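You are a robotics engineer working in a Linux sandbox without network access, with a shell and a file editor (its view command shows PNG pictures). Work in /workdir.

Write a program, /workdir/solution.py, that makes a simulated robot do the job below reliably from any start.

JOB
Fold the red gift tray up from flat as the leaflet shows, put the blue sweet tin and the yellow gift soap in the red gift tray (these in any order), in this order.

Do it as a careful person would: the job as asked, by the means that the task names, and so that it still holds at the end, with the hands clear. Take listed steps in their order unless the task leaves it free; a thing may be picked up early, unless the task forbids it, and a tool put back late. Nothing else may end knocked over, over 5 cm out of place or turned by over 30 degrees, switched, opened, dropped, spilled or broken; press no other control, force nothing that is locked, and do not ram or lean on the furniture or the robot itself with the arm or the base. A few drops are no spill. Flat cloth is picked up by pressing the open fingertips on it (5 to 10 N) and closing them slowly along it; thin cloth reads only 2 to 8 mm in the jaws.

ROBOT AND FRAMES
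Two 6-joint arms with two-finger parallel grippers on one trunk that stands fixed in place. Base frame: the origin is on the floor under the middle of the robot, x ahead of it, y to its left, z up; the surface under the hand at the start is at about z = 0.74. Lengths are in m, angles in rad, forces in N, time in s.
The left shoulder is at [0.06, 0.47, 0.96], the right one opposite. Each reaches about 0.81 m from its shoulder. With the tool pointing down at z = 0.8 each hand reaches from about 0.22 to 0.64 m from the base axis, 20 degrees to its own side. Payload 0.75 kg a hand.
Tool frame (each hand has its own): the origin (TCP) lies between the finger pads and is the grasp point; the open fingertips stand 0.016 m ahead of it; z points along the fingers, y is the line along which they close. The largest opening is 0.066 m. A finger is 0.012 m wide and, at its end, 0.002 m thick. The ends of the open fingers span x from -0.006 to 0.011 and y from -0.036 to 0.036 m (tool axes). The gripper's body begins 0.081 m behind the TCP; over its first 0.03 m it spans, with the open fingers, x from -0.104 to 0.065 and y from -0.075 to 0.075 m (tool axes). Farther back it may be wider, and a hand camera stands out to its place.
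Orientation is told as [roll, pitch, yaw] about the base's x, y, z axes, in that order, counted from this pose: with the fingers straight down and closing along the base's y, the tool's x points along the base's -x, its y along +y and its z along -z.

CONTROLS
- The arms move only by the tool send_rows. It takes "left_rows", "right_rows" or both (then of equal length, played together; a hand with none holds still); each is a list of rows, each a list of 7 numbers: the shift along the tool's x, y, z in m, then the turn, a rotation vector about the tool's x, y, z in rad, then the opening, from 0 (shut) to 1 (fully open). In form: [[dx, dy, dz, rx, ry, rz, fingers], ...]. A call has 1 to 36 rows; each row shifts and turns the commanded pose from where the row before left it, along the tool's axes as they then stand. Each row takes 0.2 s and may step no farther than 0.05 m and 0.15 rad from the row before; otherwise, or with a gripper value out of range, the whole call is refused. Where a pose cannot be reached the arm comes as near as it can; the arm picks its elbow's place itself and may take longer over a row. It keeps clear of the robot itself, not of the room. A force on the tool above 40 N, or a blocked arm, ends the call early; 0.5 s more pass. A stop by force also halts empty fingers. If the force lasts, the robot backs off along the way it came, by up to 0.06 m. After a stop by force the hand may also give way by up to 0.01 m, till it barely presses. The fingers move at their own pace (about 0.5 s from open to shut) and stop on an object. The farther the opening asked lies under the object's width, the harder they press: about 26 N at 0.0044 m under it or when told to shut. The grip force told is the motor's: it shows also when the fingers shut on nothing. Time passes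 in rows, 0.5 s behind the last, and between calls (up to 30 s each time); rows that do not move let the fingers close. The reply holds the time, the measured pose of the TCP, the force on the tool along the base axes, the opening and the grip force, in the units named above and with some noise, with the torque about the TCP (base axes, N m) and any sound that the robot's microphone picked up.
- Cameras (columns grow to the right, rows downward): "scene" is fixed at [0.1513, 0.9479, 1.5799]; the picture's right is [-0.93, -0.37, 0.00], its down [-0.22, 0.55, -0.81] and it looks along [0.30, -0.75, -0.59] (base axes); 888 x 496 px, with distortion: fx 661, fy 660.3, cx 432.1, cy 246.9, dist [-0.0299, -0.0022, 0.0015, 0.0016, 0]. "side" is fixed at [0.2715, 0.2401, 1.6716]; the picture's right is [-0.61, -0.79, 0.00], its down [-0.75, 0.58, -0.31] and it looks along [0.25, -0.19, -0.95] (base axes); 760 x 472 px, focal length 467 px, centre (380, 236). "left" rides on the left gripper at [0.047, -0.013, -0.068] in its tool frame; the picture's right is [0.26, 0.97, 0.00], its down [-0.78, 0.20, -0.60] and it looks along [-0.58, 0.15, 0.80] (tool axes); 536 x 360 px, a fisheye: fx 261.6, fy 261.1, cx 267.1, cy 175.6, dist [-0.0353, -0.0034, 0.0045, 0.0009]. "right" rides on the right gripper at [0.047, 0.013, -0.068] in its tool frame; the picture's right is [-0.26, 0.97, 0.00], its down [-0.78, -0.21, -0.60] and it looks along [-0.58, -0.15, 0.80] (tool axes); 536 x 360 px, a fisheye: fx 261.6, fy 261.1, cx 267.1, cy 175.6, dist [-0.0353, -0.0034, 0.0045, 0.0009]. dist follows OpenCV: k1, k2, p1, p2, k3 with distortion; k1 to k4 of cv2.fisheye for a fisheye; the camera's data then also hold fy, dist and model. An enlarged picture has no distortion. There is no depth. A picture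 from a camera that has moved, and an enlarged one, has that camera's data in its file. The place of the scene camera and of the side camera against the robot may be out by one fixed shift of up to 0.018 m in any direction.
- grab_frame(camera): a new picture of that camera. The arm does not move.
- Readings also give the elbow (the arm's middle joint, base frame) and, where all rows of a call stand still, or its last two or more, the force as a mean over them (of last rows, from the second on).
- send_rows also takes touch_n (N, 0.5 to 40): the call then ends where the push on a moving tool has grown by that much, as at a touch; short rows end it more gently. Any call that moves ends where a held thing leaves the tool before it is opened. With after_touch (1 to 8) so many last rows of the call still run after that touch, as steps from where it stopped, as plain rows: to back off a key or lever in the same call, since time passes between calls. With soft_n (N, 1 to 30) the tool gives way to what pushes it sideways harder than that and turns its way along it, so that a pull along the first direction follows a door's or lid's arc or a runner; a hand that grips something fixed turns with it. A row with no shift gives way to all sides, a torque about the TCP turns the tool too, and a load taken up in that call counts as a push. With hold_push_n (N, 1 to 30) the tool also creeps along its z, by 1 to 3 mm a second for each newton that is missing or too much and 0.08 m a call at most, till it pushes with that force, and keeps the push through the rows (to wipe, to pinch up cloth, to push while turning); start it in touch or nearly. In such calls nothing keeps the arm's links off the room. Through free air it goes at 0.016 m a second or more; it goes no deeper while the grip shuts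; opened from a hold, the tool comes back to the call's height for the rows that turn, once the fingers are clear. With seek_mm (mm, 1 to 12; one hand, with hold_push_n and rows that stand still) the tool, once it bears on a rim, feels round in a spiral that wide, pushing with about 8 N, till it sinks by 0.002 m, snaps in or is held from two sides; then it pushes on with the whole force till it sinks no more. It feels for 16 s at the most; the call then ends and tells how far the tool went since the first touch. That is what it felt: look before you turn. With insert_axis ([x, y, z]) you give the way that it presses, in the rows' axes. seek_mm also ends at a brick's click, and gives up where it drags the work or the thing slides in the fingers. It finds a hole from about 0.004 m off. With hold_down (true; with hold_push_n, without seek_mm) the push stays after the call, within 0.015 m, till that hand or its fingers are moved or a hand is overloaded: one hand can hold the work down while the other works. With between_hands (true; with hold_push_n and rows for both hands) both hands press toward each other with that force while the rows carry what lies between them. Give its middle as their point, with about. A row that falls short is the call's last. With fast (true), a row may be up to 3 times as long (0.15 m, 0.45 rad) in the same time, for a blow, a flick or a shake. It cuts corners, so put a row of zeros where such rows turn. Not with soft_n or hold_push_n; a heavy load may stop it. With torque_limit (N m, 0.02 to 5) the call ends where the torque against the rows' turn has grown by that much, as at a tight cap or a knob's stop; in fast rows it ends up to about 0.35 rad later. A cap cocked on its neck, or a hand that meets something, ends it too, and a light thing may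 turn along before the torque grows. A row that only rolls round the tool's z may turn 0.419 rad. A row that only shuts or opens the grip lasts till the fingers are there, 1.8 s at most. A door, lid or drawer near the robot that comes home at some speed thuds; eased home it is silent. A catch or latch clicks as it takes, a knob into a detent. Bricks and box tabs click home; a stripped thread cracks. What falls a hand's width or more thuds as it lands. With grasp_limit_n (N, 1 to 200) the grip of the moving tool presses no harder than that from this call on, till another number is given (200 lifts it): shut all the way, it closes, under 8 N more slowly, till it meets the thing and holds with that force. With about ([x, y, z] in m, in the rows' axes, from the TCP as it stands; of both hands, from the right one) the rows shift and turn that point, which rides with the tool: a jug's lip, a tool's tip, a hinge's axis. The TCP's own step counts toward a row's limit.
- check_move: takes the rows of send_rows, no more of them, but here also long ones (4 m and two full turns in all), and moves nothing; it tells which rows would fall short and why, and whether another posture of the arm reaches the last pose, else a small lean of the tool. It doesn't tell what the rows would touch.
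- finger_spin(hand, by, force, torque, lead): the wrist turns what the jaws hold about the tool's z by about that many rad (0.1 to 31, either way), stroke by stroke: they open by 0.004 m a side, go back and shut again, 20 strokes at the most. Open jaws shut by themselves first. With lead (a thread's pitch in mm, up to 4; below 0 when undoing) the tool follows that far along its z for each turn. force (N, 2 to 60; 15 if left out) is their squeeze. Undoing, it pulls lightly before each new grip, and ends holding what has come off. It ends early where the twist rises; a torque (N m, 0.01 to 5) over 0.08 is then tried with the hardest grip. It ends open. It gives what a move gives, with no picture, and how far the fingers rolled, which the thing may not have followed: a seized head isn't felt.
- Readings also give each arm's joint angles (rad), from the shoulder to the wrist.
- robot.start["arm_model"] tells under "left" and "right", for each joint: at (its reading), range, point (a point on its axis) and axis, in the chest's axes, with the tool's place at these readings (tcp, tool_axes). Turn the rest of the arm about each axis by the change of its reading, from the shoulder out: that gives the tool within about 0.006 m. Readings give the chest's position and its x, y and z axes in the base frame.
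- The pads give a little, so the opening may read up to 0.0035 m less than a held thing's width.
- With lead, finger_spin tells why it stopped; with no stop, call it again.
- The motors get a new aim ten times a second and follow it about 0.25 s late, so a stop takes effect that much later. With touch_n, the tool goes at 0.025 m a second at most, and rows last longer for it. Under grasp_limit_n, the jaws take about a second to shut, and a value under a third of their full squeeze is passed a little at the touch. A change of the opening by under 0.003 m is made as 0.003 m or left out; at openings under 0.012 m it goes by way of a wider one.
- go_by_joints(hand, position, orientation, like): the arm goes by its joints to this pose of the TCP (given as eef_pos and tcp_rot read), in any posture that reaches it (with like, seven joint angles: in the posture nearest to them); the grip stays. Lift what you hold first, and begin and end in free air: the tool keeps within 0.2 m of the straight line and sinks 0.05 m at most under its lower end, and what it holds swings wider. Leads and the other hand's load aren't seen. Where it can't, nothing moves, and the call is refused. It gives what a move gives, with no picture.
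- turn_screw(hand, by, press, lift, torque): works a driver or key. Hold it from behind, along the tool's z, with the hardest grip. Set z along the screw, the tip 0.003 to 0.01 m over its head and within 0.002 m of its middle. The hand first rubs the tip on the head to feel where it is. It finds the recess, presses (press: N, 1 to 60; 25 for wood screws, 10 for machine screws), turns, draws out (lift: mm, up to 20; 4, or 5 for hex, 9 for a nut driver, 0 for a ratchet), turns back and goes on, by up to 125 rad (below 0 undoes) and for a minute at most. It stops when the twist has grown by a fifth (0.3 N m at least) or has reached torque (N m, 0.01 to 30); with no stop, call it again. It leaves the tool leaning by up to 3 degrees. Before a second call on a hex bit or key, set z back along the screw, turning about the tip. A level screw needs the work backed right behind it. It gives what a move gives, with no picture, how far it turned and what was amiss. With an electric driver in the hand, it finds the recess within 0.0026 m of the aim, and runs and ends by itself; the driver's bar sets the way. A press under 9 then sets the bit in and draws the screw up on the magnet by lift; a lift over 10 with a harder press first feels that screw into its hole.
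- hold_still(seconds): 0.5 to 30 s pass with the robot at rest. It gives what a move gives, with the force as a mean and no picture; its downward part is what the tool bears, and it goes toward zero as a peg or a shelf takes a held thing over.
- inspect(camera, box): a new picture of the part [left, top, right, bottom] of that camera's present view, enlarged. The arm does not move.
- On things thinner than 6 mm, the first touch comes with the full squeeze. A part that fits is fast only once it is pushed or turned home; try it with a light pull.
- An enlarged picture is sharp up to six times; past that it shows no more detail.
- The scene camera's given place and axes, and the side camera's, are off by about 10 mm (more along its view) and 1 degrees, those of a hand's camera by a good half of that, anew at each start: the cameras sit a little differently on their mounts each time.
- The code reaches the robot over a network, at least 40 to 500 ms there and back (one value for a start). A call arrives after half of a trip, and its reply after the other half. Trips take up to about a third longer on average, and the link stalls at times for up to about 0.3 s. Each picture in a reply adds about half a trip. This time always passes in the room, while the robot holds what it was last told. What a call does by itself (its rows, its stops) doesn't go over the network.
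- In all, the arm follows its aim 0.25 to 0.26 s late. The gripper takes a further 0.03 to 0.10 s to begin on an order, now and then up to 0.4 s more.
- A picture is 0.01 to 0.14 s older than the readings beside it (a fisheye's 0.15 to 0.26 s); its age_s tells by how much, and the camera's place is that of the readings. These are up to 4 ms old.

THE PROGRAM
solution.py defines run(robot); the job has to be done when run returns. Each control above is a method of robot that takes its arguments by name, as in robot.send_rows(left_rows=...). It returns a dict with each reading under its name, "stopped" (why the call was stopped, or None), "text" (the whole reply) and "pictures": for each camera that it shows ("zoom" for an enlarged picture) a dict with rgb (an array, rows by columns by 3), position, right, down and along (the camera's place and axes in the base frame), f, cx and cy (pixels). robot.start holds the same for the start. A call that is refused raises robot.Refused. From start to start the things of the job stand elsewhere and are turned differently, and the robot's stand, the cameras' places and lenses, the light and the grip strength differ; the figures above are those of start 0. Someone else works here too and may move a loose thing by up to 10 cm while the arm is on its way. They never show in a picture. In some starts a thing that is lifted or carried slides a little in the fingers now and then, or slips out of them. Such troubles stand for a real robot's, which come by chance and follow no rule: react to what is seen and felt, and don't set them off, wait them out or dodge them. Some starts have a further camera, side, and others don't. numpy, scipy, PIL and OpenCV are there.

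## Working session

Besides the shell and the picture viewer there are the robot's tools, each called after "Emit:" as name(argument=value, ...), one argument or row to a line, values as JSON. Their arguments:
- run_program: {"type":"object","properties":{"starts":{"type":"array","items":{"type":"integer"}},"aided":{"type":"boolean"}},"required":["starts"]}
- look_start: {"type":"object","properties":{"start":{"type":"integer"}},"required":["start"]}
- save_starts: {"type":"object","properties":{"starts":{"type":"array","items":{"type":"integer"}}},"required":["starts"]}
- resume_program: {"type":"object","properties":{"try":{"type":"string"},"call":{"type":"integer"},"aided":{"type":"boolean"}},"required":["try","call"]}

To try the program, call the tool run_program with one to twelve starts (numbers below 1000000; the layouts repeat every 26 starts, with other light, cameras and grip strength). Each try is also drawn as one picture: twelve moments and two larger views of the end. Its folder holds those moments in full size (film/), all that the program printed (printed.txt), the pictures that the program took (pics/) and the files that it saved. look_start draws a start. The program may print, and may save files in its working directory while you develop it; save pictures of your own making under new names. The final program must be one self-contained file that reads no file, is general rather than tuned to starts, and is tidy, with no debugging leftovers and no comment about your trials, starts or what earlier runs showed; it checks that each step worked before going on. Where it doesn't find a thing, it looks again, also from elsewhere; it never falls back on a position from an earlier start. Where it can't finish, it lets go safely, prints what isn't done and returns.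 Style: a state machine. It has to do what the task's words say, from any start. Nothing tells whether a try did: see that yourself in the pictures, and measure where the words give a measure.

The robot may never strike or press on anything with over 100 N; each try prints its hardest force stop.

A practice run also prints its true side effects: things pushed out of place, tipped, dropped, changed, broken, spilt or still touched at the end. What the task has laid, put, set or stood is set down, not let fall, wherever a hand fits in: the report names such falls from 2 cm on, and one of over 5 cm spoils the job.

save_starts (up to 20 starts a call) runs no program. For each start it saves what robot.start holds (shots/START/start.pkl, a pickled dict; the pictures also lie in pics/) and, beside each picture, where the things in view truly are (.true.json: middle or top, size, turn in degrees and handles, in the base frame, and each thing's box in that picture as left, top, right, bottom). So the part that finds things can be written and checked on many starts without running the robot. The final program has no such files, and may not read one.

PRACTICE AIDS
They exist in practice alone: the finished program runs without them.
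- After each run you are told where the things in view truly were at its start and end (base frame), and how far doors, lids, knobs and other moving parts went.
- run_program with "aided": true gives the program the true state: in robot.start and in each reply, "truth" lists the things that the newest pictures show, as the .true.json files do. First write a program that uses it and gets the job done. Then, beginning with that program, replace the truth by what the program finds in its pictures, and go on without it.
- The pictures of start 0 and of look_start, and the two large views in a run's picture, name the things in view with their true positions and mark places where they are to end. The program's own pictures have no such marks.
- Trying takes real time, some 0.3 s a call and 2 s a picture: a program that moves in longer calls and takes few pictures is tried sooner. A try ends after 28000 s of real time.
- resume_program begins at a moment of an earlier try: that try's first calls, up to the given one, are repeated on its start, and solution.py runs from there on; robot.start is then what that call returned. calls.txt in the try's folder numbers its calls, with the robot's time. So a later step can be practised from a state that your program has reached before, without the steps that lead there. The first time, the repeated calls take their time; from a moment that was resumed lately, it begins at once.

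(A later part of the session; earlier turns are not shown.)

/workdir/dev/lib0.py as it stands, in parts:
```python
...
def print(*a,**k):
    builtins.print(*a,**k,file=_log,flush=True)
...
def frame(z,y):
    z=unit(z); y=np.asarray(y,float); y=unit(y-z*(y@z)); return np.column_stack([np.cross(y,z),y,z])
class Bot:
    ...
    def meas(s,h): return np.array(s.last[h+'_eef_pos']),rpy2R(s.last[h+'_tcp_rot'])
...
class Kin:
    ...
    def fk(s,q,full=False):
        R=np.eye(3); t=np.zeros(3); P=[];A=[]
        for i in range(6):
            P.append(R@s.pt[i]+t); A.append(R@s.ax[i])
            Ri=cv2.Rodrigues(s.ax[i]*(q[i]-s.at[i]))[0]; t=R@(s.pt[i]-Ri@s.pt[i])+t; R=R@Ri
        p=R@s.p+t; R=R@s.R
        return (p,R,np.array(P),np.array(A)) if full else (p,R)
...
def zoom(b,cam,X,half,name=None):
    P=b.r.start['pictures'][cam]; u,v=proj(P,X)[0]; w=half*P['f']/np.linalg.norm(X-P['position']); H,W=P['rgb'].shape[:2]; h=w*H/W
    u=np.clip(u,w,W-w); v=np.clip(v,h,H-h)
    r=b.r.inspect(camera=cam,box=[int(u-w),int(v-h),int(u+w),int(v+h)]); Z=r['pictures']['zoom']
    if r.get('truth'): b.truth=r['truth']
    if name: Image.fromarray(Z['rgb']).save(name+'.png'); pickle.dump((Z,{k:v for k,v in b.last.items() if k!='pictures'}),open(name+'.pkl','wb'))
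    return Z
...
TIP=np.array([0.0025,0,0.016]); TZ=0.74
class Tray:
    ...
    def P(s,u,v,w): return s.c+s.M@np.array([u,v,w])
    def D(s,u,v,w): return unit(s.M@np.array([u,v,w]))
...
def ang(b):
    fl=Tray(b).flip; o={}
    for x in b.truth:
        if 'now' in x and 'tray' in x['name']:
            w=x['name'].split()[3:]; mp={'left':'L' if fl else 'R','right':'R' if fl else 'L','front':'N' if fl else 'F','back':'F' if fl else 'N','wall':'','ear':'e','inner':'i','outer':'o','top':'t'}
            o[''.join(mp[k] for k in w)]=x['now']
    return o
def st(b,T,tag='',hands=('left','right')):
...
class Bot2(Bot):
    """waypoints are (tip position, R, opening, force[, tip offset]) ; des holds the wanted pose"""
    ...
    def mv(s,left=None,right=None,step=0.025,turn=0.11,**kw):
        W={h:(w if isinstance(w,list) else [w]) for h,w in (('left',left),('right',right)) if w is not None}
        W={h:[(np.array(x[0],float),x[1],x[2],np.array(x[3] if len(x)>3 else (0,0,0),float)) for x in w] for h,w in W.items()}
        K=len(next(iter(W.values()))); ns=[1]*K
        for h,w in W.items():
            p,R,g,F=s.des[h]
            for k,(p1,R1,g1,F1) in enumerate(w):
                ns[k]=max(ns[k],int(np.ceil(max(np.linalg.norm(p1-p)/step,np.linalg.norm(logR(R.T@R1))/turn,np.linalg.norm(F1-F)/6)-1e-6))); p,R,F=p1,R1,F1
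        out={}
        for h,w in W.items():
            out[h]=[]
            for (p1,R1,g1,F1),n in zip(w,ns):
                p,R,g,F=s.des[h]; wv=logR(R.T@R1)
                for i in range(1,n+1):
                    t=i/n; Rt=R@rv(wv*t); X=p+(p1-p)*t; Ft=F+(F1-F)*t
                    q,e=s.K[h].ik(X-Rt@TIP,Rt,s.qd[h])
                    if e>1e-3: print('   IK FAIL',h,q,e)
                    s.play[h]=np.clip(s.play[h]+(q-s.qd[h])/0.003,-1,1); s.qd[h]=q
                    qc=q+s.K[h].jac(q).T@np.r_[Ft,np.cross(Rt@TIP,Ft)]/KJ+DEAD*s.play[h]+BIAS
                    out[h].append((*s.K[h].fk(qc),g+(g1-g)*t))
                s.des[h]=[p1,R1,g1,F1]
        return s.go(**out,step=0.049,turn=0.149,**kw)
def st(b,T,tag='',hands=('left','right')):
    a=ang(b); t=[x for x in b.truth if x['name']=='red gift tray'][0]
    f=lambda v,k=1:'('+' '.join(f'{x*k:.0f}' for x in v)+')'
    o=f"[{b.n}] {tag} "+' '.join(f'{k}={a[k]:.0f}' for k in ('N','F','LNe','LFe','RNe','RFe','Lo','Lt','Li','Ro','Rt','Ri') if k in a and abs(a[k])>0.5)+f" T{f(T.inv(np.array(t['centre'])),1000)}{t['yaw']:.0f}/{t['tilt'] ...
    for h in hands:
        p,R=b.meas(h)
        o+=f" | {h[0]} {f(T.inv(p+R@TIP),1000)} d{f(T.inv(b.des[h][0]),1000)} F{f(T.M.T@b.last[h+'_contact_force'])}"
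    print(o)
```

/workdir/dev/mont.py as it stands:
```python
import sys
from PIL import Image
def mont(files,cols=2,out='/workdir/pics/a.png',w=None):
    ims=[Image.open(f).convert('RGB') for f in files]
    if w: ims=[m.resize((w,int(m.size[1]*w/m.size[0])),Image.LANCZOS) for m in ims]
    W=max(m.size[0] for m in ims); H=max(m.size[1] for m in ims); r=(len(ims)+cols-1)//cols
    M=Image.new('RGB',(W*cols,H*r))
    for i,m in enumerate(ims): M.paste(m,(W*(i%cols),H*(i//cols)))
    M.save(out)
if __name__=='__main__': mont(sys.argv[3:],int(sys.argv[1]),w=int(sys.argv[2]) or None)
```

```bash
cd /workdir; d=$(ls -d runs/*|tail -1); cat $d/log.txt; python3 dev/mont.py 2 600 $d/pics/*zoom.png
```

```text
[1]   T(0 0 1)-85/0 | l (81 0 51) d(80 -0 50) F(7 -7 2) | r (-79 -137 54) d(-80 -140 50) F(3 1 3)
[2]   T(-0 1 1)-85/0 | l (81 1 12) d(80 -0 12) F(8 -8 9) | r (-80 -138 0) d(-80 -140 0) F(-6 -4 4)
[3]   T(-0 1 1)-85/0 | l (81 1 12) d(80 -0 12) F(-2 2 24) | r (-79 -138 0) d(-80 -140 0) F(-5 -3 4)
[4]   T(-0 1 1)-85/0 | r (-80 -129 0) d(-80 -130 0) F(-7 -6 5)
[5]   T(-0 1 1)-85/0 | r (-81 -124 0) d(-80 -125 0) F(-8 -6 6)
[6]   T(-0 1 1)-85/0 | r (-78 -122 -0) d(-80 -120 0) F(-7 -9 7)
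[7]   T(-0 3 1)-84/0 | r (-78 -119 -0) d(-80 -116 0) F(-5 -9 7)
[8]   T(1 5 1)-82/0 | r (-77 -115 0) d(-80 -112 0) F(-7 -10 6)
[9] 3  T(1 5 1)-82/0 | r (-81 -113 5) d(-80 -118 2) F(8 5 -6)
[10] 6  T(1 5 1)-82/0 | r (-82 -113 7) d(-80 -118 5) F(8 3 -6)
[11] 10  T(1 5 1)-82/0 | r (-83 -112 9) d(-80 -117 8) F(6 4 -7)
[12] 15  T(1 5 1)-82/0 | r (-83 -111 13) d(-80 -116 12) F(7 4 -7)
[13] 20  T(1 5 1)-82/0 | r (-85 -110 16) d(-80 -115 16) F(2 1 -6)
[14] 30  T(1 5 1)-82/0 | r (-84 -106 24) d(-80 -112 23) F(-2 -2 -6)
[15] 40  T(1 5 1)-82/0 | r (-85 -103 29) d(-80 -107 30) F(-2 -2 -7)
[16] 50  T(1 5 1)-82/0 | r (-85 -98 34) d(-80 -101 36) F(-2 -1 -6)
[17] 60  T(1 5 1)-82/0 | r (-86 -93 38) d(-80 -94 41) F(-2 -2 -5)
[18] 70  T(1 5 1)-82/0 | r (-86 -86 42) d(-80 -87 44) F(-3 -2 -5)
[19]   T(1 5 1)-82/0 | l (82 2 12) d(80 -0 12) F(-0 1 25) | r (-81 -148 52) d(-80 -150 50) F(8 5 -6)
[19]   T(1 5 1)-82/0 | l (82 2 12) d(80 -0 12) F(-1 1 25) | r (-82 -149 53) d(-80 -150 50) F(5 2 -5)
```

View /workdir/pics/a.png

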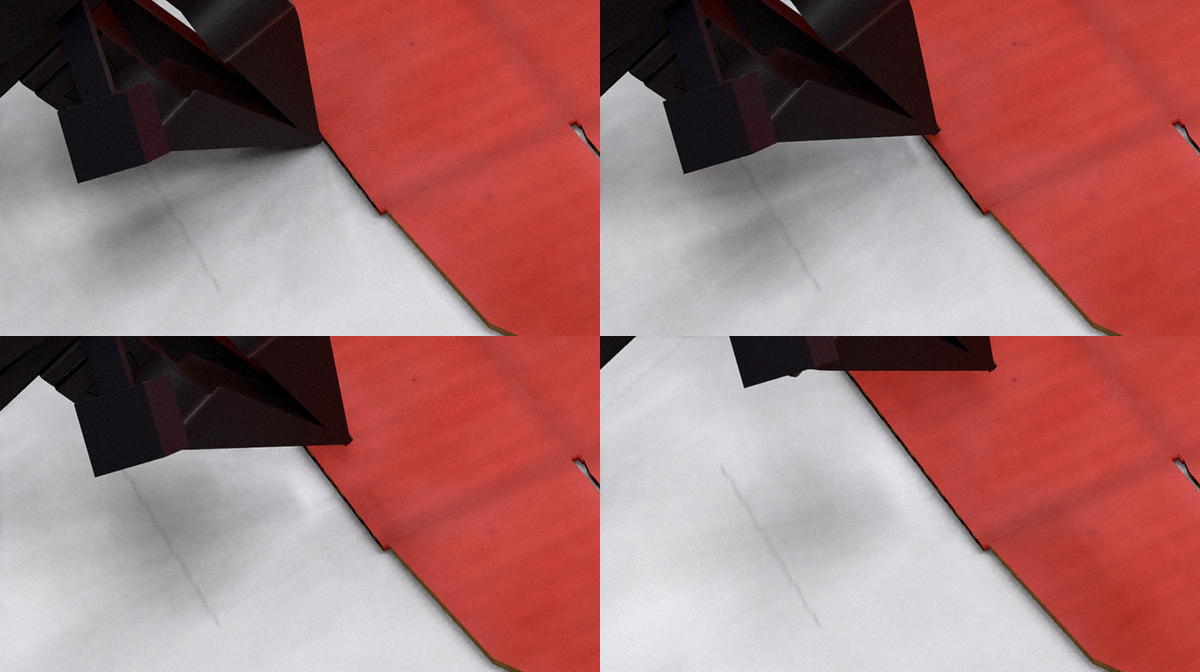

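```bash
cd /workdir/dev; cat > e3.py <<'EOF'
def run(robot):
    b=Bot2(robot); T=Tray(b)
    RL=frame(T.D(-0.7,0.0,-1),T.D(0,1,0))
    RR=frame(T.D(0.3,0.6,-1),T.D(0,-1,0))
    U=-0.0
    b.mv(left=(T.P(U,0.03,0.05),RL,1),right=(T.P(U,-0.14,0.05),RR,0)); st(b,T)
    b.mv(left=(T.P(U,0.03,0.012),RL,1,(0,0,-2)),right=(T.P(U,-0.14,0.0),RR,0,(0,0,-2)),step=0.006); st(b,T)
    b.mv(left=(T.P(U,0.03,0.012),RL,1,(0,0,-20))); st(b,T); r=('right',)
    for v in (-0.13,-0.125,-0.120,-0.116,-0.112):
        b.mv(right=(T.P(U,v,0.0),RR,0,(0,0,-2)),step=0.003); st(b,T,'',r)
    zoom(b,'scene',T.P(U,-0.12,0.02),0.07)
    for th in (3,6,10,15,20,30,40,50,60,70):
        a=np.radians(th); ra=0.047
        b.mv(right=(T.P(U,-0.071-ra*np.cos(a),ra*np.sin(a)),RR,0,T.M@[0,4*np.cos(a),-4*np.sin(a)]),step=0.003); st(b,T,th,r)
        if th in (6,20,50): zoom(b,'scene',T.P(U,-0.12,0.02),0.07)
    b.mv(right=(T.P(U,-0.15,0.05),RR,0)); st(b,T)
    b.last=robot.hold_still(seconds=5); b.truth=b.last['truth']; st(b,T)
EOF
cat lib0.py e3.py > ../solution.py
```

```text
(no output)
```

Emit:
run_program(
  starts=[4],
  aided=true,
)

```text
start 4: the program ran to its end; ended at 31 s after 24 calls; force stops 0; side effects: gift tray is still touched; picture: runs/013_start4/film.png
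truly, at the start (base frame, m): red gift tray middle [0.444, -0.026, 0.741], turned -85.0 degrees; blue sweet tin middle [0.352, 0.346, 0.76], turned 5.0 degrees; red gift tray inside top [0.448, -0.025, 0.742], turned -85.0 degrees; yellow gift soap middle [0.5, -0.3, 0.756], turned 172.0 degrees; red gift tray left inner wall middle [0.427, 0.162, 0.741], turned to 0.0 degrees (shut 90.0, open 0.0); red gift tray left wall top middle [0.429, 0.134, 0.741], turned to 0.0 degrees (shut 90.0, open 0.0); red gift tray left outer wall middle [0.432, 0.106, 0.741], turned to 0.0 degrees (shut 90.0, open 0.0); red gift tray left front ear middle [0.336, 0.1, 0.741], turned to 0.0 degrees (shut 90.0, open 0.0); red gift tray left back ear middle [0.527, 0.118, 0.741], turned to 0.0 degrees (shut 90.0, open 0.0); red gift tray right front ear middle [0.361, -0.169, 0.741], turned to 0.0 degrees (shut 90.0, open 0.0); red gift tray front wall middle [0.347, -0.034, 0.741], turned to 0.0 degrees (shut 90.0, open 0.0); red gift tray right outer wall middle [0.456, -0.157, 0.741], turned to 0.0 degrees (shut 90.0, open 0.0); red gift tray right wall top middle [0.459, -0.185, 0.741], turned to 0.0 degrees (shut 90.0, open 0.0); red gift tray right inner wall middle [0.462, -0.213, 0.741], turned to 0.0 degrees (shut 90.0, open 0.0); red gift tray back wall middle [0.541, -0.017, 0.741], turned to 0.0 degrees (shut 90.0, open 0.0); red gift tray right back ear middle [0.552, -0.151, 0.741], turned to 0.0 degrees (shut 90.0, open 0.0)
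truly, at the end (base frame, m): red gift tray middle [0.444, -0.026, 0.741], turned -85.0 degrees; blue sweet tin middle [0.352, 0.346, 0.76], turned 5.0 degrees; red gift tray inside top [0.448, -0.026, 0.742], turned -85.0 degrees; yellow gift soap middle [0.5, -0.3, 0.756], turned 172.0 degrees; red gift tray back wall middle [0.541, -0.017, 0.741], turned to 0.0 degrees (shut 90.0, open 0.0); red gift tray front wall middle [0.348, -0.035, 0.741], turned to 0.0 degrees (shut 90.0, open 0.0); red gift tray left outer wall middle [0.432, 0.105, 0.741], turned to 0.0 degrees (shut 90.0, open 0.0); red gift tray right outer wall middle [0.457, -0.158, 0.741], turned to 0.0 degrees (shut 90.0, open 0.0); red gift tray left back ear middle [0.527, 0.117, 0.741], turned to 0.0 degrees (shut 90.0, open 0.0); red gift tray right back ear middle [0.552, -0.152, 0.741], turned to 0.0 degrees (shut 90.0, open 0.0); red gift tray left wall top middle [0.43, 0.133, 0.741], turned to -0.0 degrees (shut 90.0, open 0.0); red gift tray right front ear middle [0.362, -0.17, 0.741], turned to 0.0 degrees (shut 90.0, open 0.0); red gift tray left front ear middle [0.337, 0.099, 0.741], turned to 0.0 degrees (shut 90.0, open 0.0); red gift tray right wall top middle [0.459, -0.186, 0.741], turned to -0.0 degrees (shut 90.0, open 0.0); red gift tray left inner wall middle [0.427, 0.161, 0.741], turned to -0.0 degrees (shut 90.0, open 0.0); red gift tray right inner wall middle [0.462, -0.214, 0.741], turned to -0.0 degrees (shut 90.0, open 0.0)
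truly, parts that move: red gift tray left inner wall turns from 90 (shut) to 0 (open) degrees: 0 at the start, 0 to 0 on the way, -0 at the end; red gift tray left wall top turns from 90 (shut) to 0 (open) degrees: 0 at the start, 0 to 0 on the way, -0 at the end; red gift tray left outer wall turns from 90 (shut) to 0 (open) degrees: 0 at the start, 0 to 0 on the way, 0 at the end; red gift tray left front ear turns from 90 (shut) to 0 (open) degrees: 0 at the start, 0 to 0 on the way, 0 at the end; red gift tray left back ear turns from 90 (shut) to 0 (open) degrees: 0 at the start, 0 to 0 on the way, 0 at the end; red gift tray right front ear turns from 90 (shut) to 0 (open) degrees: 0 at the start, 0 to 0 on the way, 0 at the end; red gift tray front wall turns from 90 (shut) to 0 (open) degrees: 0 at the start, 0 to 0 on the way, 0 at the end; red gift tray right outer wall turns from 90 (shut) to 0 (open) degrees: 0 at the start, 0 to 0 on the way, 0 at the end
```

```bash
cd /workdir; d=$(ls -d runs/*|tail -1); cat $d/log.txt; python3 dev/mont.py 2 600 $d/pics/*zoom.png
```

```text
[1]   T(0 0 1)-85/0 | l (1 31 49) d(-0 30 50) F(11 -11 2) | r (1 -137 53) d(-0 -140 50) F(3 1 3)
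[2]   T(-0 1 1)-85/0 | l (-0 33 16) d(-0 30 12) F(8 -7 8) | r (1 -139 2) d(-0 -140 0) F(-8 -6 8)
[3]   T(-1 1 1)-85/0 | l (0 33 15) d(-0 30 12) F(-5 6 26) | r (1 -139 2) d(-0 -140 0) F(-9 -5 8)
[4]   T(-1 1 1)-85/0 | r (3 -134 2) d(-0 -130 0) F(-8 -12 12)
[5]   T(-1 1 1)-85/0 | r (3 -129 2) d(0 -125 0) F(-10 -15 13)
[6]   T(-1 1 1)-85/0 | r (4 -124 2) d(-0 -120 0) F(-9 -12 12)
[7]   T(-1 1 1)-85/0 | r (6 -122 2) d(0 -116 0) F(-7 -12 9)
[8]   T(-1 1 1)-85/0 | r (9 -122 2) d(-0 -112 0) F(-7 -15 10)
[9] 3  T(-0 1 1)-85/0 | r (3 -122 2) d(-0 -118 2) F(7 -8 -4)
[10] 6  T(-0 1 1)-85/0 | r (1 -122 2) d(0 -118 5) F(7 -5 -8)
[11] 10  T(-0 1 1)-85/0 | r (-6 -111 7) d(0 -117 8) F(5 3 -7)
[12] 15  T(-0 1 1)-85/0 | r (-7 -109 11) d(0 -116 12) F(3 2 -6)
[13] 20  T(-0 1 1)-85/0 | r (-8 -108 13) d(-0 -115 16) F(1 -0 -4)
[14] 30  T(-0 1 1)-85/0 | r (-6 -104 21) d(0 -112 23) F(-2 -1 -6)
[15] 40  T(-0 1 1)-85/0 | r (-8 -100 26) d(-0 -107 30) F(-1 -2 -5)
[16] 50  T(-0 1 1)-85/0 | r (-7 -96 31) d(-0 -101 36) F(-1 -1 -5)
[17] 60  T(-0 1 1)-85/0 | r (-7 -92 36) d(-0 -95 41) F(-2 -2 -6)
[18] 70  T(0 0 1)-85/0 | r (-8 -85 38) d(0 -87 44) F(-2 -1 -3)
[19]   T(0 0 1)-85/0 | l (1 33 15) d(-0 30 12) F(-4 3 25) | r (-1 -147 50) d(-0 -150 50) F(9 4 -5)
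[19]   T(0 0 1)-85/0 | l (1 33 15) d(-0 30 12) F(-4 3 25) | r (-2 -148 51) d(-0 -150 50) F(6 4 -5)
```

View /workdir/pics/a.png

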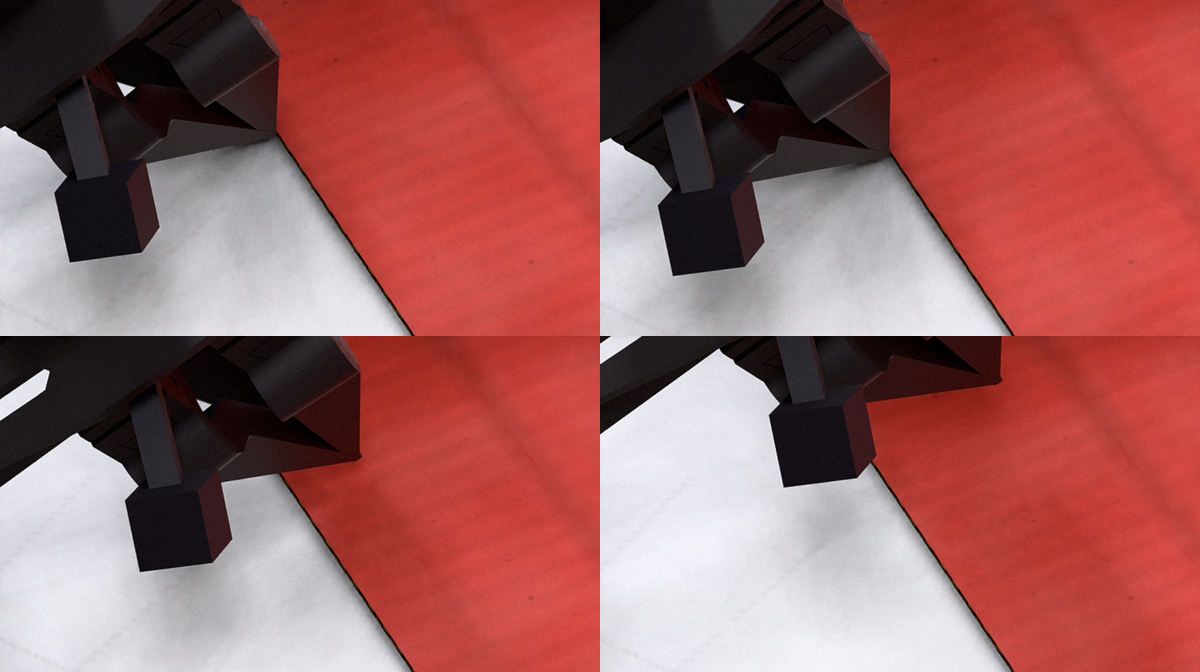

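```bash
cd /workdir/dev; cat > e3.py <<'EOF'
def run(robot):
    b=Bot2(robot); T=Tray(b)
    RL=frame(T.D(-0.7,0.0,-1),T.D(0,1,0))
    U=-0.03; r=('right',)
    b.mv(left=(T.P(U+0.02,0.04,0.05),RL,1)); st(b,T)
    b.mv(left=(T.P(U+0.02,0.04,0.015),RL,1,(0,0,-2)),step=0.006); st(b,T)
    b.mv(left=(T.P(U+0.02,0.04,0.015),RL,1,(0,0,-20))); st(b,T)
    for k,(lu,lv,Fn) in enumerate([(0,0.15,6),(0,0.4,6),(0.3,0.15,6),(0,0.15,12),(0,0.7,6)]):
        T=Tray(b)
        RR=frame(T.D(lu,lv,-1),T.D(0,-1,0)); off=-RR[:,1]*0.033
        print('TRY',lu,lv,Fn)
        b.mv(right=(T.P(U,-0.135,0.03)+off,RR,1))
        b.mv(right=(T.P(U,-0.135,0.0)+off,RR,1,(0,0,-2)),step=0.006); st(b,T,'',r)
        z0=b.meas('right')[0][2]+(RR@TIP)[2]-off[2]-TZ
        b.mv(right=(T.P(U,-0.121,z0)+off,RR,1,T.M@[0,Fn,-3]),step=0.003); st(b,T,'',r)
        zoom(b,'scene',T.P(U,-0.12,0.0),0.04)
        for th in (2,4,7,10,15,20,30,40):
            a=np.radians(th); ra=0.05
            b.mv(right=(T.P(U,-0.071-ra*np.cos(a),z0+ra*np.sin(a))+off,RR,1,T.M@[0,Fn*np.cos(a),-Fn*np.sin(a)]),step=0.003); st(b,T,th,r)
            if th==15 and ang(b)['N']<2: break
        if ang(b)['N']>5: zoom(b,'scene',T.P(U,-0.12,0.0),0.07); break
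    b.mv(right=(T.P(U,-0.15,0.05)+off,RR,1)); st(b,T)
    b.last=robot.hold_still(seconds=5); b.truth=b.last['truth']; st(b,T)
EOF
cat lib0.py e3.py > ../solution.py
```

```text
(no output)
```

Emit:
run_program(
  starts=[4],
  aided=true,
)

```text
start 4: the program ran to its end; ended at 50 s after 39 calls; force stops 0; side effects: gift tray is still touched; picture: runs/014_start4/film.png
truly, at the start (base frame, m): red gift tray middle [0.444, -0.026, 0.741], turned -85.0 degrees; blue sweet tin middle [0.352, 0.346, 0.76], turned 5.0 degrees; red gift tray inside top [0.448, -0.025, 0.742], turned -85.0 degrees; yellow gift soap middle [0.5, -0.3, 0.756], turned 172.0 degrees; red gift tray left inner wall middle [0.427, 0.162, 0.741], turned to 0.0 degrees (shut 90.0, open 0.0); red gift tray left wall top middle [0.429, 0.134, 0.741], turned to 0.0 degrees (shut 90.0, open 0.0); red gift tray left outer wall middle [0.432, 0.106, 0.741], turned to 0.0 degrees (shut 90.0, open 0.0); red gift tray left front ear middle [0.336, 0.1, 0.741], turned to 0.0 degrees (shut 90.0, open 0.0); red gift tray left back ear middle [0.527, 0.118, 0.741], turned to 0.0 degrees (shut 90.0, open 0.0); red gift tray right front ear middle [0.361, -0.169, 0.741], turned to 0.0 degrees (shut 90.0, open 0.0); red gift tray front wall middle [0.347, -0.034, 0.741], turned to 0.0 degrees (shut 90.0, open 0.0); red gift tray right outer wall middle [0.456, -0.157, 0.741], turned to 0.0 degrees (shut 90.0, open 0.0); red gift tray right wall top middle [0.459, -0.185, 0.741], turned to 0.0 degrees (shut 90.0, open 0.0); red gift tray right inner wall middle [0.462, -0.213, 0.741], turned to 0.0 degrees (shut 90.0, open 0.0); red gift tray back wall middle [0.541, -0.017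, 0.741], turned to 0.0 degrees (shut 90.0, open 0.0); red gift tray right back ear middle [0.552, -0.151, 0.741], turned to 0.0 degrees (shut 90.0, open 0.0)
truly, at the end (base frame, m): red gift tray middle [0.445, -0.025, 0.741], turned -85.0 degrees; blue sweet tin middle [0.352, 0.346, 0.76], turned 5.0 degrees; red gift tray inside top [0.449, -0.025, 0.742], turned -85.0 degrees; yellow gift soap middle [0.5, -0.3, 0.756], turned 172.0 degrees; red gift tray back wall middle [0.542, -0.016, 0.741], turned to 0.0 degrees (shut 90.0, open 0.0); red gift tray front wall middle [0.349, -0.034, 0.746], turned to 12.0 degrees (shut 90.0, open 0.0); red gift tray right front ear middle [0.364, -0.168, 0.746], turned to 0.0 degrees (shut 90.0, open 0.0); red gift tray right outer wall middle [0.458, -0.156, 0.741], turned to 0.0 degrees (shut 90.0, open 0.0); red gift tray left outer wall middle [0.433, 0.106, 0.741], turned to 0.0 degrees (shut 90.0, open 0.0); red gift tray right back ear middle [0.553, -0.15, 0.741], turned to 0.0 degrees (shut 90.0, open 0.0); red gift tray left back ear middle [0.528, 0.119, 0.741], turned to 0.0 degrees (shut 90.0, open 0.0); red gift tray right wall top middle [0.461, -0.184, 0.741], turned to -0.0 degrees (shut 90.0, open 0.0); red gift tray left wall top middle [0.43, 0.135, 0.741], turned to -0.0 degrees (shut 90.0, open 0.0); red gift tray left front ear middle [0.338, 0.1, 0.746], turned to 0.0 degrees (shut 90.0, open 0.0); red gift tray right inner wall middle [0.463, -0.212, 0.741], turned to -0.0 degrees (shut 90.0, open 0.0); red gift tray left inner wall middle [0.427, 0.162, 0.741], turned to -0.0 degrees (shut 90.0, open 0.0)
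truly, parts that move: red gift tray left inner wall turns from 90 (shut) to 0 (open) degrees: 0 at the start, 0 to 0 on the way, -0 at the end; red gift tray left wall top turns from 90 (shut) to 0 (open) degrees: 0 at the start, 0 to 0 on the way, -0 at the end; red gift tray left outer wall turns from 90 (shut) to 0 (open) degrees: 0 at the start, 0 to 0 on the way, 0 at the end; red gift tray left front ear turns from 90 (shut) to 0 (open) degrees: 0 at the start, 0 to 0 on the way, 0 at the end; red gift tray left back ear turns from 90 (shut) to 0 (open) degrees: 0 at the start, 0 to 0 on the way, 0 at the end; red gift tray right front ear turns from 90 (shut) to 0 (open) degrees: 0 at the start, 0 to 0 on the way, 0 at the end; red gift tray front wall turns from 90 (shut) to 0 (open) degrees: 0 at the start, 0 to 34.6 on the way, 12 at the end; red gift tray right outer wall turns from 90 (shut) to 0 (open) degrees: 0 at the start, 0 to 0 on the way, 0 at the end
```

```bash
cd /workdir; d=$(ls -d runs/*|tail -1); cat $d/log.txt; python3 dev/mont.py 2 600 $d/pics/*zoom.png
```

```text
[1]   T(0 0 1)-85/0 | l (-8 40 49) d(-10 40 50) F(12 -12 2) | r (-96 -126 304) d(-96 -126 303) F(-3 -4 -4)
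[2]   T(0 0 1)-85/0 | l (-9 43 16) d(-10 40 15) F(10 -8 5) | r (-96 -126 304) d(-96 -126 303) F(-4 -2 -4)
[3]   T(0 0 1)-85/0 | l (-9 43 15) d(-10 40 15) F(-3 1 24) | r (-96 -126 304) d(-96 -126 303) F(-2 -2 -2)
TRY 0 0.15 6
[5]   T(0 0 1)-85/0 | r (-31 -101 5) d(-30 -102 5) F(2 2 10)
[6]   T(0 0 1)-85/0 | r (-32 -89 5) d(-30 -88 5) F(-9 -17 9)
[7] 2  T(0 0 1)-85/0 | r (-32 -89 5) d(-30 -88 7) F(-8 -16 -2)
[8] 4  T(-0 1 1)-85/0 | r (-32 -89 5) d(-30 -88 9) F(-0 -13 -4)
[9] 7 N=1 T(1 1 1)-85/0 | r (-32 -89 5) d(-30 -88 11) F(2 -8 -6)
[10] 10 N=1 T(1 1 1)-85/0 | r (-32 -89 6) d(-30 -88 14) F(2 -9 -8)
[11] 15 N=1 T(1 1 1)-85/0 | r (-37 -75 17) d(-30 -87 18) F(-1 -1 -5)
TRY 0 0.4 6
[13]  N=1 T(0 0 1)-85/0 | r (-31 -104 13) d(-30 -104 12) F(-1 -1 9)
[14]  N=1 T(0 0 1)-85/0 | r (-32 -92 12) d(-30 -90 13) F(-12 -18 9)
[15] 2 N=1 T(0 0 1)-85/0 | r (-32 -92 13) d(-30 -90 14) F(-9 -16 -2)
[16] 4 N=2 T(0 0 1)-85/0 | r (-32 -91 13) d(-30 -90 16) F(-0 -11 -5)
[17] 7 N=2 T(0 0 1)-85/0 | r (-32 -91 14) d(-30 -90 19) F(-0 -11 -7)
[18] 10 N=3 T(0 0 1)-85/0 | r (-32 -91 14) d(-30 -90 21) F(1 -10 -6)
[19] 15 N=7 T(0 0 1)-85/0 | r (-32 -91 18) d(-30 -89 26) F(0 -10 -7)
[20] 20 N=11 T(0 0 1)-85/0 | r (-32 -91 21) d(-30 -87 30) F(3 -9 -6)
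[21] 30 N=18 T(0 0 1)-85/0 | r (-32 -89 28) d(-30 -84 38) F(-0 -12 -6)
[22] 40 N=3 T(0 0 1)-85/0 | r (-38 -71 39) d(-30 -79 45) F(-2 -2 -6)
TRY 0.3 0.15 6
[24]  N=3 T(0 0 1)-85/0 | r (-32 -102 7) d(-31 -102 4) F(-2 -0 11)
[25]  N=3 T(0 0 1)-85/0 | r (-32 -89 7) d(-31 -88 7) F(-11 -21 10)
[26] 2 N=3 T(0 0 1)-85/0 | r (-33 -88 7) d(-31 -88 9) F(-2 -11 -1)
[27] 4 N=3 T(0 0 1)-85/0 | r (-32 -88 7) d(-31 -88 10) F(-2 -12 -6)
[28] 7 N=4 T(0 0 1)-85/0 | r (-32 -88 8) d(-31 -88 13) F(-1 -11 -6)
[29] 10 N=6 T(0 0 1)-85/0 | r (-32 -88 9) d(-31 -88 16) F(-0 -11 -6)
[30] 15 N=11 T(0 0 1)-85/0 | r (-33 -87 14) d(-31 -87 20) F(-1 -12 -8)
[31] 20 N=14 T(0 0 1)-85/0 | r (-32 -87 17) d(-31 -85 24) F(-1 -11 -7)
[32] 30 N=24 T(0 0 1)-85/0 | r (-32 -84 25) d(-31 -82 32) F(0 -11 -6)
[33] 40 N=34 T(0 0 1)-85/0 | r (-32 -80 33) d(-31 -77 39) F(-0 -9 -4)
[34]  N=12 T(0 0 1)-85/0 | l (-9 44 15) d(-11 39 15) F(1 1 27) | r (-31 -116 53) d(-31 -117 54) F(10 8 -3)
[34]  N=12 T(0 0 1)-85/0 | l (-9 43 15) d(-11 39 15) F(-1 1 25) | r (-32 -117 54) d(-31 -117 54) F(5 6 -4)
```

View /workdir/pics/a.png

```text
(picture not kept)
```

```bash
cd /workdir/dev; cat >> lib0.py <<'EOF'
import os
class Counted:
    def __init__(s,r,n=0): s._r=r; s.n=n; s.start=r.start; s.Refused=r.Refused
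    def __getattr__(s,k):
        def f(**kw):
            s.n+=1; return getattr(s._r,k)(**kw)
        return f
def begin(robot,resume=None):
    if resume is None:
        pickle.dump(robot.start,open('start.pkl','wb')); return Bot2(Counted(robot))
    d='/workdir/runs/'+resume[0]; start=pickle.load(open(d+'/start.pkl','rb')); pickle.dump(start,open('start.pkl','wb'))
    c=Counted(robot,resume[1]); c.start=start; b=Bot2(c); S=pickle.load(open(d+'/states.pkl','rb')); b.S={k:v for k,v in S.items() if k<=resume[1]}
    b.__dict__.update(pickle.loads(S[max(b.S)])); return b
_mv=Bot2.mv
def mv(s,*a,**k):
    r=_mv(s,*a,**k); s.n=s.r.n
    if not hasattr(s,'S'): s.S={}
    s.S[s.r.n]=pickle.dumps({k:getattr(s,k) for k in ('cmd','des','qd','play','last','truth','n')}); pickle.dump(s.S,open('states.pkl','wb')); return r
Bot2.mv=mv
def wait(b,t):
    b.last=b.r.hold_still(seconds=t); b.truth=b.last['truth']
EOF
cat > e5.py <<'EOF'
def run(robot):
    b=begin(robot); T=Tray(b)
    RL=frame(T.D(-0.7,0.0,-1),T.D(0,1,0))
    U=-0.03; r=('right',)
    b.mv(left=(T.P(U+0.04,0.05,0.05),RL,0.5))
    b.mv(left=(T.P(U+0.04,0.05,0.015),RL,0.5,(0,0,-2)),step=0.006)
    b.mv(left=(T.P(U+0.04,0.05,0.015),RL,0.5,(0,0,-20))); st(b,T)
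    Fn=5
    for k in range(3):
        RR=frame(T.D(0,0.5,-1),T.D(0,-1,0)); off=-RR[:,1]*0.033
        b.mv(right=(T.P(U,-0.135,0.03)+off,RR,1))
        b.mv(right=(T.P(U,-0.135,0.0)+off,RR,1,(0,0,-2)),step=0.006)
        z0=b.meas('right')[0][2]+(RR@TIP)[2]-off[2]-TZ
        b.mv(right=(T.P(U,-0.121,z0)+off,RR,1,T.M@[0,Fn,-3]),step=0.003); st(b,T,'',r)
        for ths in ((2,4,7,10),(15,20,25),(30,35,40),(45,50)):
            b.mv(right=[(T.P(U,-0.071-0.051*np.cos(a),z0+0.051*np.sin(a))+off,RR,1,T.M@[0,Fn*np.cos(a),-Fn*np.sin(a)]) for a in np.radians(ths)],step=0.003); st(b,T,ths[-1],r)
        b.mv(right=(T.P(U,-0.15,0.04)+off,RR,1)); st(b,T)
        if ang(b)['N']>6: break
    # closed tip pushes the wall from outside, leaning back
    RR=frame(T.D(0,1.2,-1),T.D(0,-1,0))
    b.mv(right=[(T.P(U,-0.15,0.04),RR,0),(T.P(U,-0.14,0.003),RR,0)])
    b.mv(right=(T.P(U,-0.105,0.003),RR,0),step=0.005); st(b,T,'under',r)
    for v,w,t in ((-0.085,0.02,0),(-0.07,0.03,0),(-0.07,0.03,10),(-0.055,0.035,0),(-0.04,0.035,0),(-0.03,0.03,0)):
        b.mv(right=(T.P(U,v,w),RR,0),step=0.008); st(b,T,'push',r)
        if t: wait(b,t)
        b.mv(right=(T.P(U,-0.115,0.02),RR,0),step=0.012); st(b,T,'back',r)
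    for i in range(3): wait(b,10); st(b,T,'wait',r)
EOF
cat lib0.py e5.py > ../solution.py
```

```text
(no output)
```

Emit:
run_program(
  starts=[4],
  aided=true,
)

```text
start 4: the program ran to its end; ended at 113 s after 45 calls; force stops 0; side effects: gift tray is still touched; picture: runs/015_start4/film.png
truly, at the start (base frame, m): red gift tray middle [0.444, -0.026, 0.741], turned -85.0 degrees; blue sweet tin middle [0.352, 0.346, 0.76], turned 5.0 degrees; red gift tray inside top [0.448, -0.025, 0.742], turned -85.0 degrees; yellow gift soap middle [0.5, -0.3, 0.756], turned 172.0 degrees; red gift tray left inner wall middle [0.427, 0.162, 0.741], turned to 0.0 degrees (shut 90.0, open 0.0); red gift tray left wall top middle [0.429, 0.134, 0.741], turned to 0.0 degrees (shut 90.0, open 0.0); red gift tray left outer wall middle [0.432, 0.106, 0.741], turned to 0.0 degrees (shut 90.0, open 0.0); red gift tray left front ear middle [0.336, 0.1, 0.741], turned to 0.0 degrees (shut 90.0, open 0.0); red gift tray left back ear middle [0.527, 0.118, 0.741], turned to 0.0 degrees (shut 90.0, open 0.0); red gift tray right front ear middle [0.361, -0.169, 0.741], turned to 0.0 degrees (shut 90.0, open 0.0); red gift tray front wall middle [0.347, -0.034, 0.741], turned to 0.0 degrees (shut 90.0, open 0.0); red gift tray right outer wall middle [0.456, -0.157, 0.741], turned to 0.0 degrees (shut 90.0, open 0.0); red gift tray right wall top middle [0.459, -0.185, 0.741], turned to 0.0 degrees (shut 90.0, open 0.0); red gift tray right inner wall middle [0.462, -0.213, 0.741], turned to 0.0 degrees (shut 90.0, open 0.0); red gift tray back wall middle [0.541, -0.017, 0.741], turned to 0.0 degrees (shut 90.0, open 0.0); red gift tray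 right back ear middle [0.552, -0.151, 0.741], turned to 0.0 degrees (shut 90.0, open 0.0)
truly, at the end (base frame, m): red gift tray middle [0.446, -0.026, 0.741], turned -84.0 degrees; blue sweet tin middle [0.352, 0.346, 0.76], turned 5.0 degrees; red gift tray inside top [0.45, -0.025, 0.742], turned -84.0 degrees; yellow gift soap middle [0.5, -0.3, 0.756], turned 172.0 degrees; red gift tray back wall middle [0.542, -0.016, 0.741], turned to 0.0 degrees (shut 90.0, open 0.0); red gift tray front wall middle [0.349, -0.036, 0.741], turned to -0.0 degrees (shut 90.0, open 0.0); red gift tray left outer wall middle [0.432, 0.105, 0.741], turned to 0.0 degrees (shut 90.0, open 0.0); red gift tray right front ear middle [0.364, -0.17, 0.741], turned to 0.0 degrees (shut 90.0, open 0.0); red gift tray left back ear middle [0.527, 0.118, 0.741], turned to 0.0 degrees (shut 90.0, open 0.0); red gift tray left wall top middle [0.43, 0.134, 0.741], turned to -0.0 degrees (shut 90.0, open 0.0); red gift tray right outer wall middle [0.459, -0.157, 0.741], turned to 0.0 degrees (shut 90.0, open 0.0); red gift tray right back ear middle [0.554, -0.151, 0.741], turned to 0.0 degrees (shut 90.0, open 0.0); red gift tray left inner wall middle [0.427, 0.161, 0.741], turned to -0.0 degrees (shut 90.0, open 0.0); red gift tray right wall top middle [0.462, -0.185, 0.741], turned to -0.0 degrees (shut 90.0, open 0.0); red gift tray left front ear middle [0.337, 0.099, 0.741], turned to 0.0 degrees (shut 90.0, open 0.0); red gift tray right inner wall middle [0.464, -0.213, 0.741], turned to 0.0 degrees (shut 90.0, open 0.0)
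truly, parts that move: red gift tray left inner wall turns from 90 (shut) to 0 (open) degrees: 0 at the start, 0 to 0 on the way, -0 at the end; red gift tray left wall top turns from 90 (shut) to 0 (open) degrees: 0 at the start, 0 to 0 on the way, -0 at the end; red gift tray left outer wall turns from 90 (shut) to 0 (open) degrees: 0 at the start, 0 to 0.1 on the way, 0 at the end; red gift tray left front ear turns from 90 (shut) to 0 (open) degrees: 0 at the start, 0 to 0 on the way, 0 at the end; red gift tray left back ear turns from 90 (shut) to 0 (open) degrees: 0 at the start, 0 to 0 on the way, 0 at the end; red gift tray right front ear turns from 90 (shut) to 0 (open) degrees: 0 at the start, 0 to 0 on the way, 0 at the end; red gift tray front wall turns from 90 (shut) to 0 (open) degrees: 0 at the start, 0 to 0 on the way, -0 at the end; red gift tray right outer wall turns from 90 (shut) to 0 (open) degrees: 0 at the start, 0 to 0 on the way, 0 at the end
```

```bash
cd /workdir; d=$(ls -d runs/*|tail -1); echo $d; cat $d/log.txt
```

```text
runs/015_start4
[3]   T(-1 1 1)-85/0 | l (10 53 14) d(10 50 15) F(-5 3 26) | r (-96 -126 304) d(-96 -126 303) F(-3 -2 -2)
[6]   T(-1 2 1)-85/0 | r (-32 -91 15) d(-30 -91 15) F(-11 -15 8)
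[7] 10  T(-0 2 1)-85/0 | r (-38 -83 24) d(-30 -92 24) F(0 -1 -6)
[8] 25  T(-0 2 1)-85/0 | r (-37 -79 34) d(-30 -88 37) F(-2 -2 -6)
[9] 40  T(-0 2 1)-85/0 | r (-38 -75 43) d(-30 -81 48) F(-2 -3 -6)
[10] 50  T(-0 2 1)-85/0 | r (-37 -70 49) d(-30 -74 54) F(-2 -1 -6)
[11]   T(-0 2 1)-84/0 | l (10 53 14) d(10 50 15) F(-2 2 26) | r (-31 -119 54) d(-30 -120 55) F(10 6 -5)
[14]   T(-0 2 1)-84/0 | r (-31 -91 15) d(-30 -91 15) F(-11 -15 8)
[15] 10  T(-0 2 1)-84/0 | r (-37 -82 24) d(-30 -92 24) F(3 1 -5)
[16] 25  T(-0 2 1)-84/0 | r (-37 -79 35) d(-30 -88 37) F(-2 -2 -7)
[17] 40  T(-0 2 1)-84/0 | r (-37 -74 45) d(-30 -81 48) F(-3 -1 -5)
[18] 50  T(-0 2 1)-84/0 | r (-37 -69 50) d(-30 -74 54) F(-2 -2 -5)
[19]   T(-0 2 1)-84/0 | l (11 53 15) d(10 50 15) F(-2 2 26) | r (-31 -119 55) d(-30 -120 55) F(10 5 -5)
[22]   T(-0 2 1)-84/0 | r (-31 -91 15) d(-30 -91 15) F(-9 -14 6)
[23] 10  T(-0 2 1)-84/0 | r (-37 -82 24) d(-30 -92 24) F(-2 -1 -6)
[24] 25  T(-0 2 1)-84/0 | r (-38 -79 35) d(-30 -88 37) F(-2 -0 -6)
[25] 40  T(-0 2 1)-84/0 | r (-38 -74 44) d(-30 -81 48) F(-2 -1 -6)
[26] 50  T(-0 2 1)-84/0 | r (-37 -70 49) d(-30 -74 54) F(-2 -2 -6)
[27]   T(-0 2 1)-84/0 | l (11 53 15) d(10 50 15) F(-2 1 26) | r (-32 -118 55) d(-30 -120 55) F(9 5 -5)
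   EXTRA ["right hand out of reach, approached as far as the arm can: row 3 (row 3: the arm would meet the robot's body; short by 0.006 m and 0.07 rad)"]
[29] under  T(-0 2 1)-84/0 | r (-37 -105 39) d(-30 -105 3) F(-7 -5 4)
[30] push  T(-0 2 1)-84/0 | r (-35 -80 51) d(-30 -85 20) F(-2 -1 -5)
[31] back  T(-0 2 1)-84/0 | r (-36 -109 56) d(-30 -115 20) F(9 5 -6)
[32] push  T(-0 2 1)-84/0 | r (-36 -66 61) d(-30 -70 30) F(-8 -5 3)
[33] back  T(-0 2 1)-84/0 | r (-37 -110 56) d(-30 -115 20) F(9 5 -6)
[34] push  T(-0 2 1)-84/0 | r (-36 -66 60) d(-30 -70 30) F(-7 -6 2)
[36] back  T(-0 2 1)-84/0 | r (-36 -110 56) d(-30 -115 20) F(9 5 -7)
[37] push  T(-0 2 1)-84/0 | r (-36 -51 62) d(-30 -55 35) F(-8 -7 4)
[38] back  T(-0 2 1)-84/0 | r (-36 -110 55) d(-30 -115 20) F(9 5 -7)
[39] push  T(-0 2 1)-84/0 | r (-37 -37 59) d(-30 -40 35) F(-9 -6 3)
[40] back  T(-0 2 1)-84/0 | r (-36 -110 57) d(-30 -115 20) F(8 4 -6)
[41] push  T(-0 2 1)-84/0 | r (-37 -29 52) d(-30 -30 30) F(-9 -6 3)
[42] back  T(-0 2 1)-84/0 | r (-35 -110 56) d(-30 -115 20) F(9 5 -6)
[42] wait  T(-0 2 1)-84/0 | r (-36 -111 58) d(-30 -115 20) F(4 2 -5)
[42] wait  T(-0 2 1)-84/0 | r (-36 -111 59) d(-30 -115 20) F(2 1 -3)
[42] wait  T(-0 2 1)-84/0 | r (-36 -111 61) d(-30 -115 20) F(2 1 -2)
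```

```bash
cd /workdir/dev; python3 - <<'EOF'
s=open('lib0.py').read()
s=s.replace("""F{f(T.M.T@b.last[h+'_contact_force'])}\"
    print(o)
""","""F{f(T.M.T@b.last[h+'_contact_force'])} w{b.last[h+'_gripper_width']*1000:.1f}/{b.last[h+'_gripper_force']}\"
    print(o)
""")
s=s.replace("out[h].append((*s.K[h].fk(qc),g+(g1-g)*t))","out[h].append((*s.K[h].fk(qc),g1))")
open('lib0.py','w').write(s)
EOF
cat > e5.py <<'EOF'
def run(robot):
    b=begin(robot); T=Tray(b)
    RL=frame(T.D(-0.7,0.0,-1),T.D(0,1,0))
    U=-0.03; r=('right',)
    b.mv(left=(T.P(U+0.03,0.05,0.05),RL,0.5))
    b.mv(left=(T.P(U+0.03,0.05,0.015),RL,0.5,(0,0,-2)),step=0.006)
    b.mv(left=(T.P(U+0.03,0.05,0.015),RL,0.5,(0,0,-20))); st(b,T)
    for lean,L in ((0.12,4),(0.12,8),(0.25,4),(0.06,4)):
        print('TRY',lean,L)
        RR=frame(T.D(0,lean,-1),T.D(0,-1,0)); off=-RR[:,1]*0.033
        b.mv(right=(T.P(U,-0.128,0.03)+off,RR,1))
        b.mv(right=(T.P(U,-0.128,0.0)+off,RR,1,(0,0,-1)),step=0.006); st(b,T,'down',r)
        z0=b.meas('right')[0][2]+(RR@TIP)[2]-off[2]-TZ
        b.mv(right=[(T.P(U,-0.128,z0)+off,RR,0,(0,0,-1))]*3,grasp_limit_n=L); st(b,T,'close',r)
        zoom(b,'scene',T.P(U,-0.12,0.0),0.04)
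        for z in (0.004,0.012,0.022,0.032):
            b.mv(right=(T.P(U,-0.128,z0+z)+off,RR,0),step=0.004); st(b,T,z,r)
        if ang(b)['N']>20: break
    RR=frame(T.D(0.2,0.1,-1),T.D(0,-1,0)); off=-RR[:,1]*0.033
    b.mv(right=(T.P(U,-0.135,0.04)+off,RR,1),grasp_limit_n=200); st(b,T,'open',r)
    b.mv(right=(T.P(U,-0.135,0.003)+off,RR,1),step=0.008); st(b,T,'low',r)
    for v,w,t in ((-0.10,0.015,0),(-0.085,0.025,0),(-0.07,0.03,0),(-0.07,0.03,10),(-0.055,0.03,0),(-0.04,0.03,0),(-0.035,0.02,0)):
        b.mv(right=(T.P(U,v,w)+off,RR,1),step=0.008); st(b,T,'push',r)
        if t: wait(b,t)
        b.mv(right=[(T.P(U,v-0.02,max(w,0.03) if v>-0.09 else w)+off,RR,1),(T.P(U,min(v-0.03,-0.085),min(w+0.005,0.025))+off,RR,1)],step=0.012); st(b,T,'back',r)
    for i in range(3): wait(b,10); st(b,T,'wait',r)
EOF
cat lib0.py e5.py > ../solution.py
```

```text
(no output)
```

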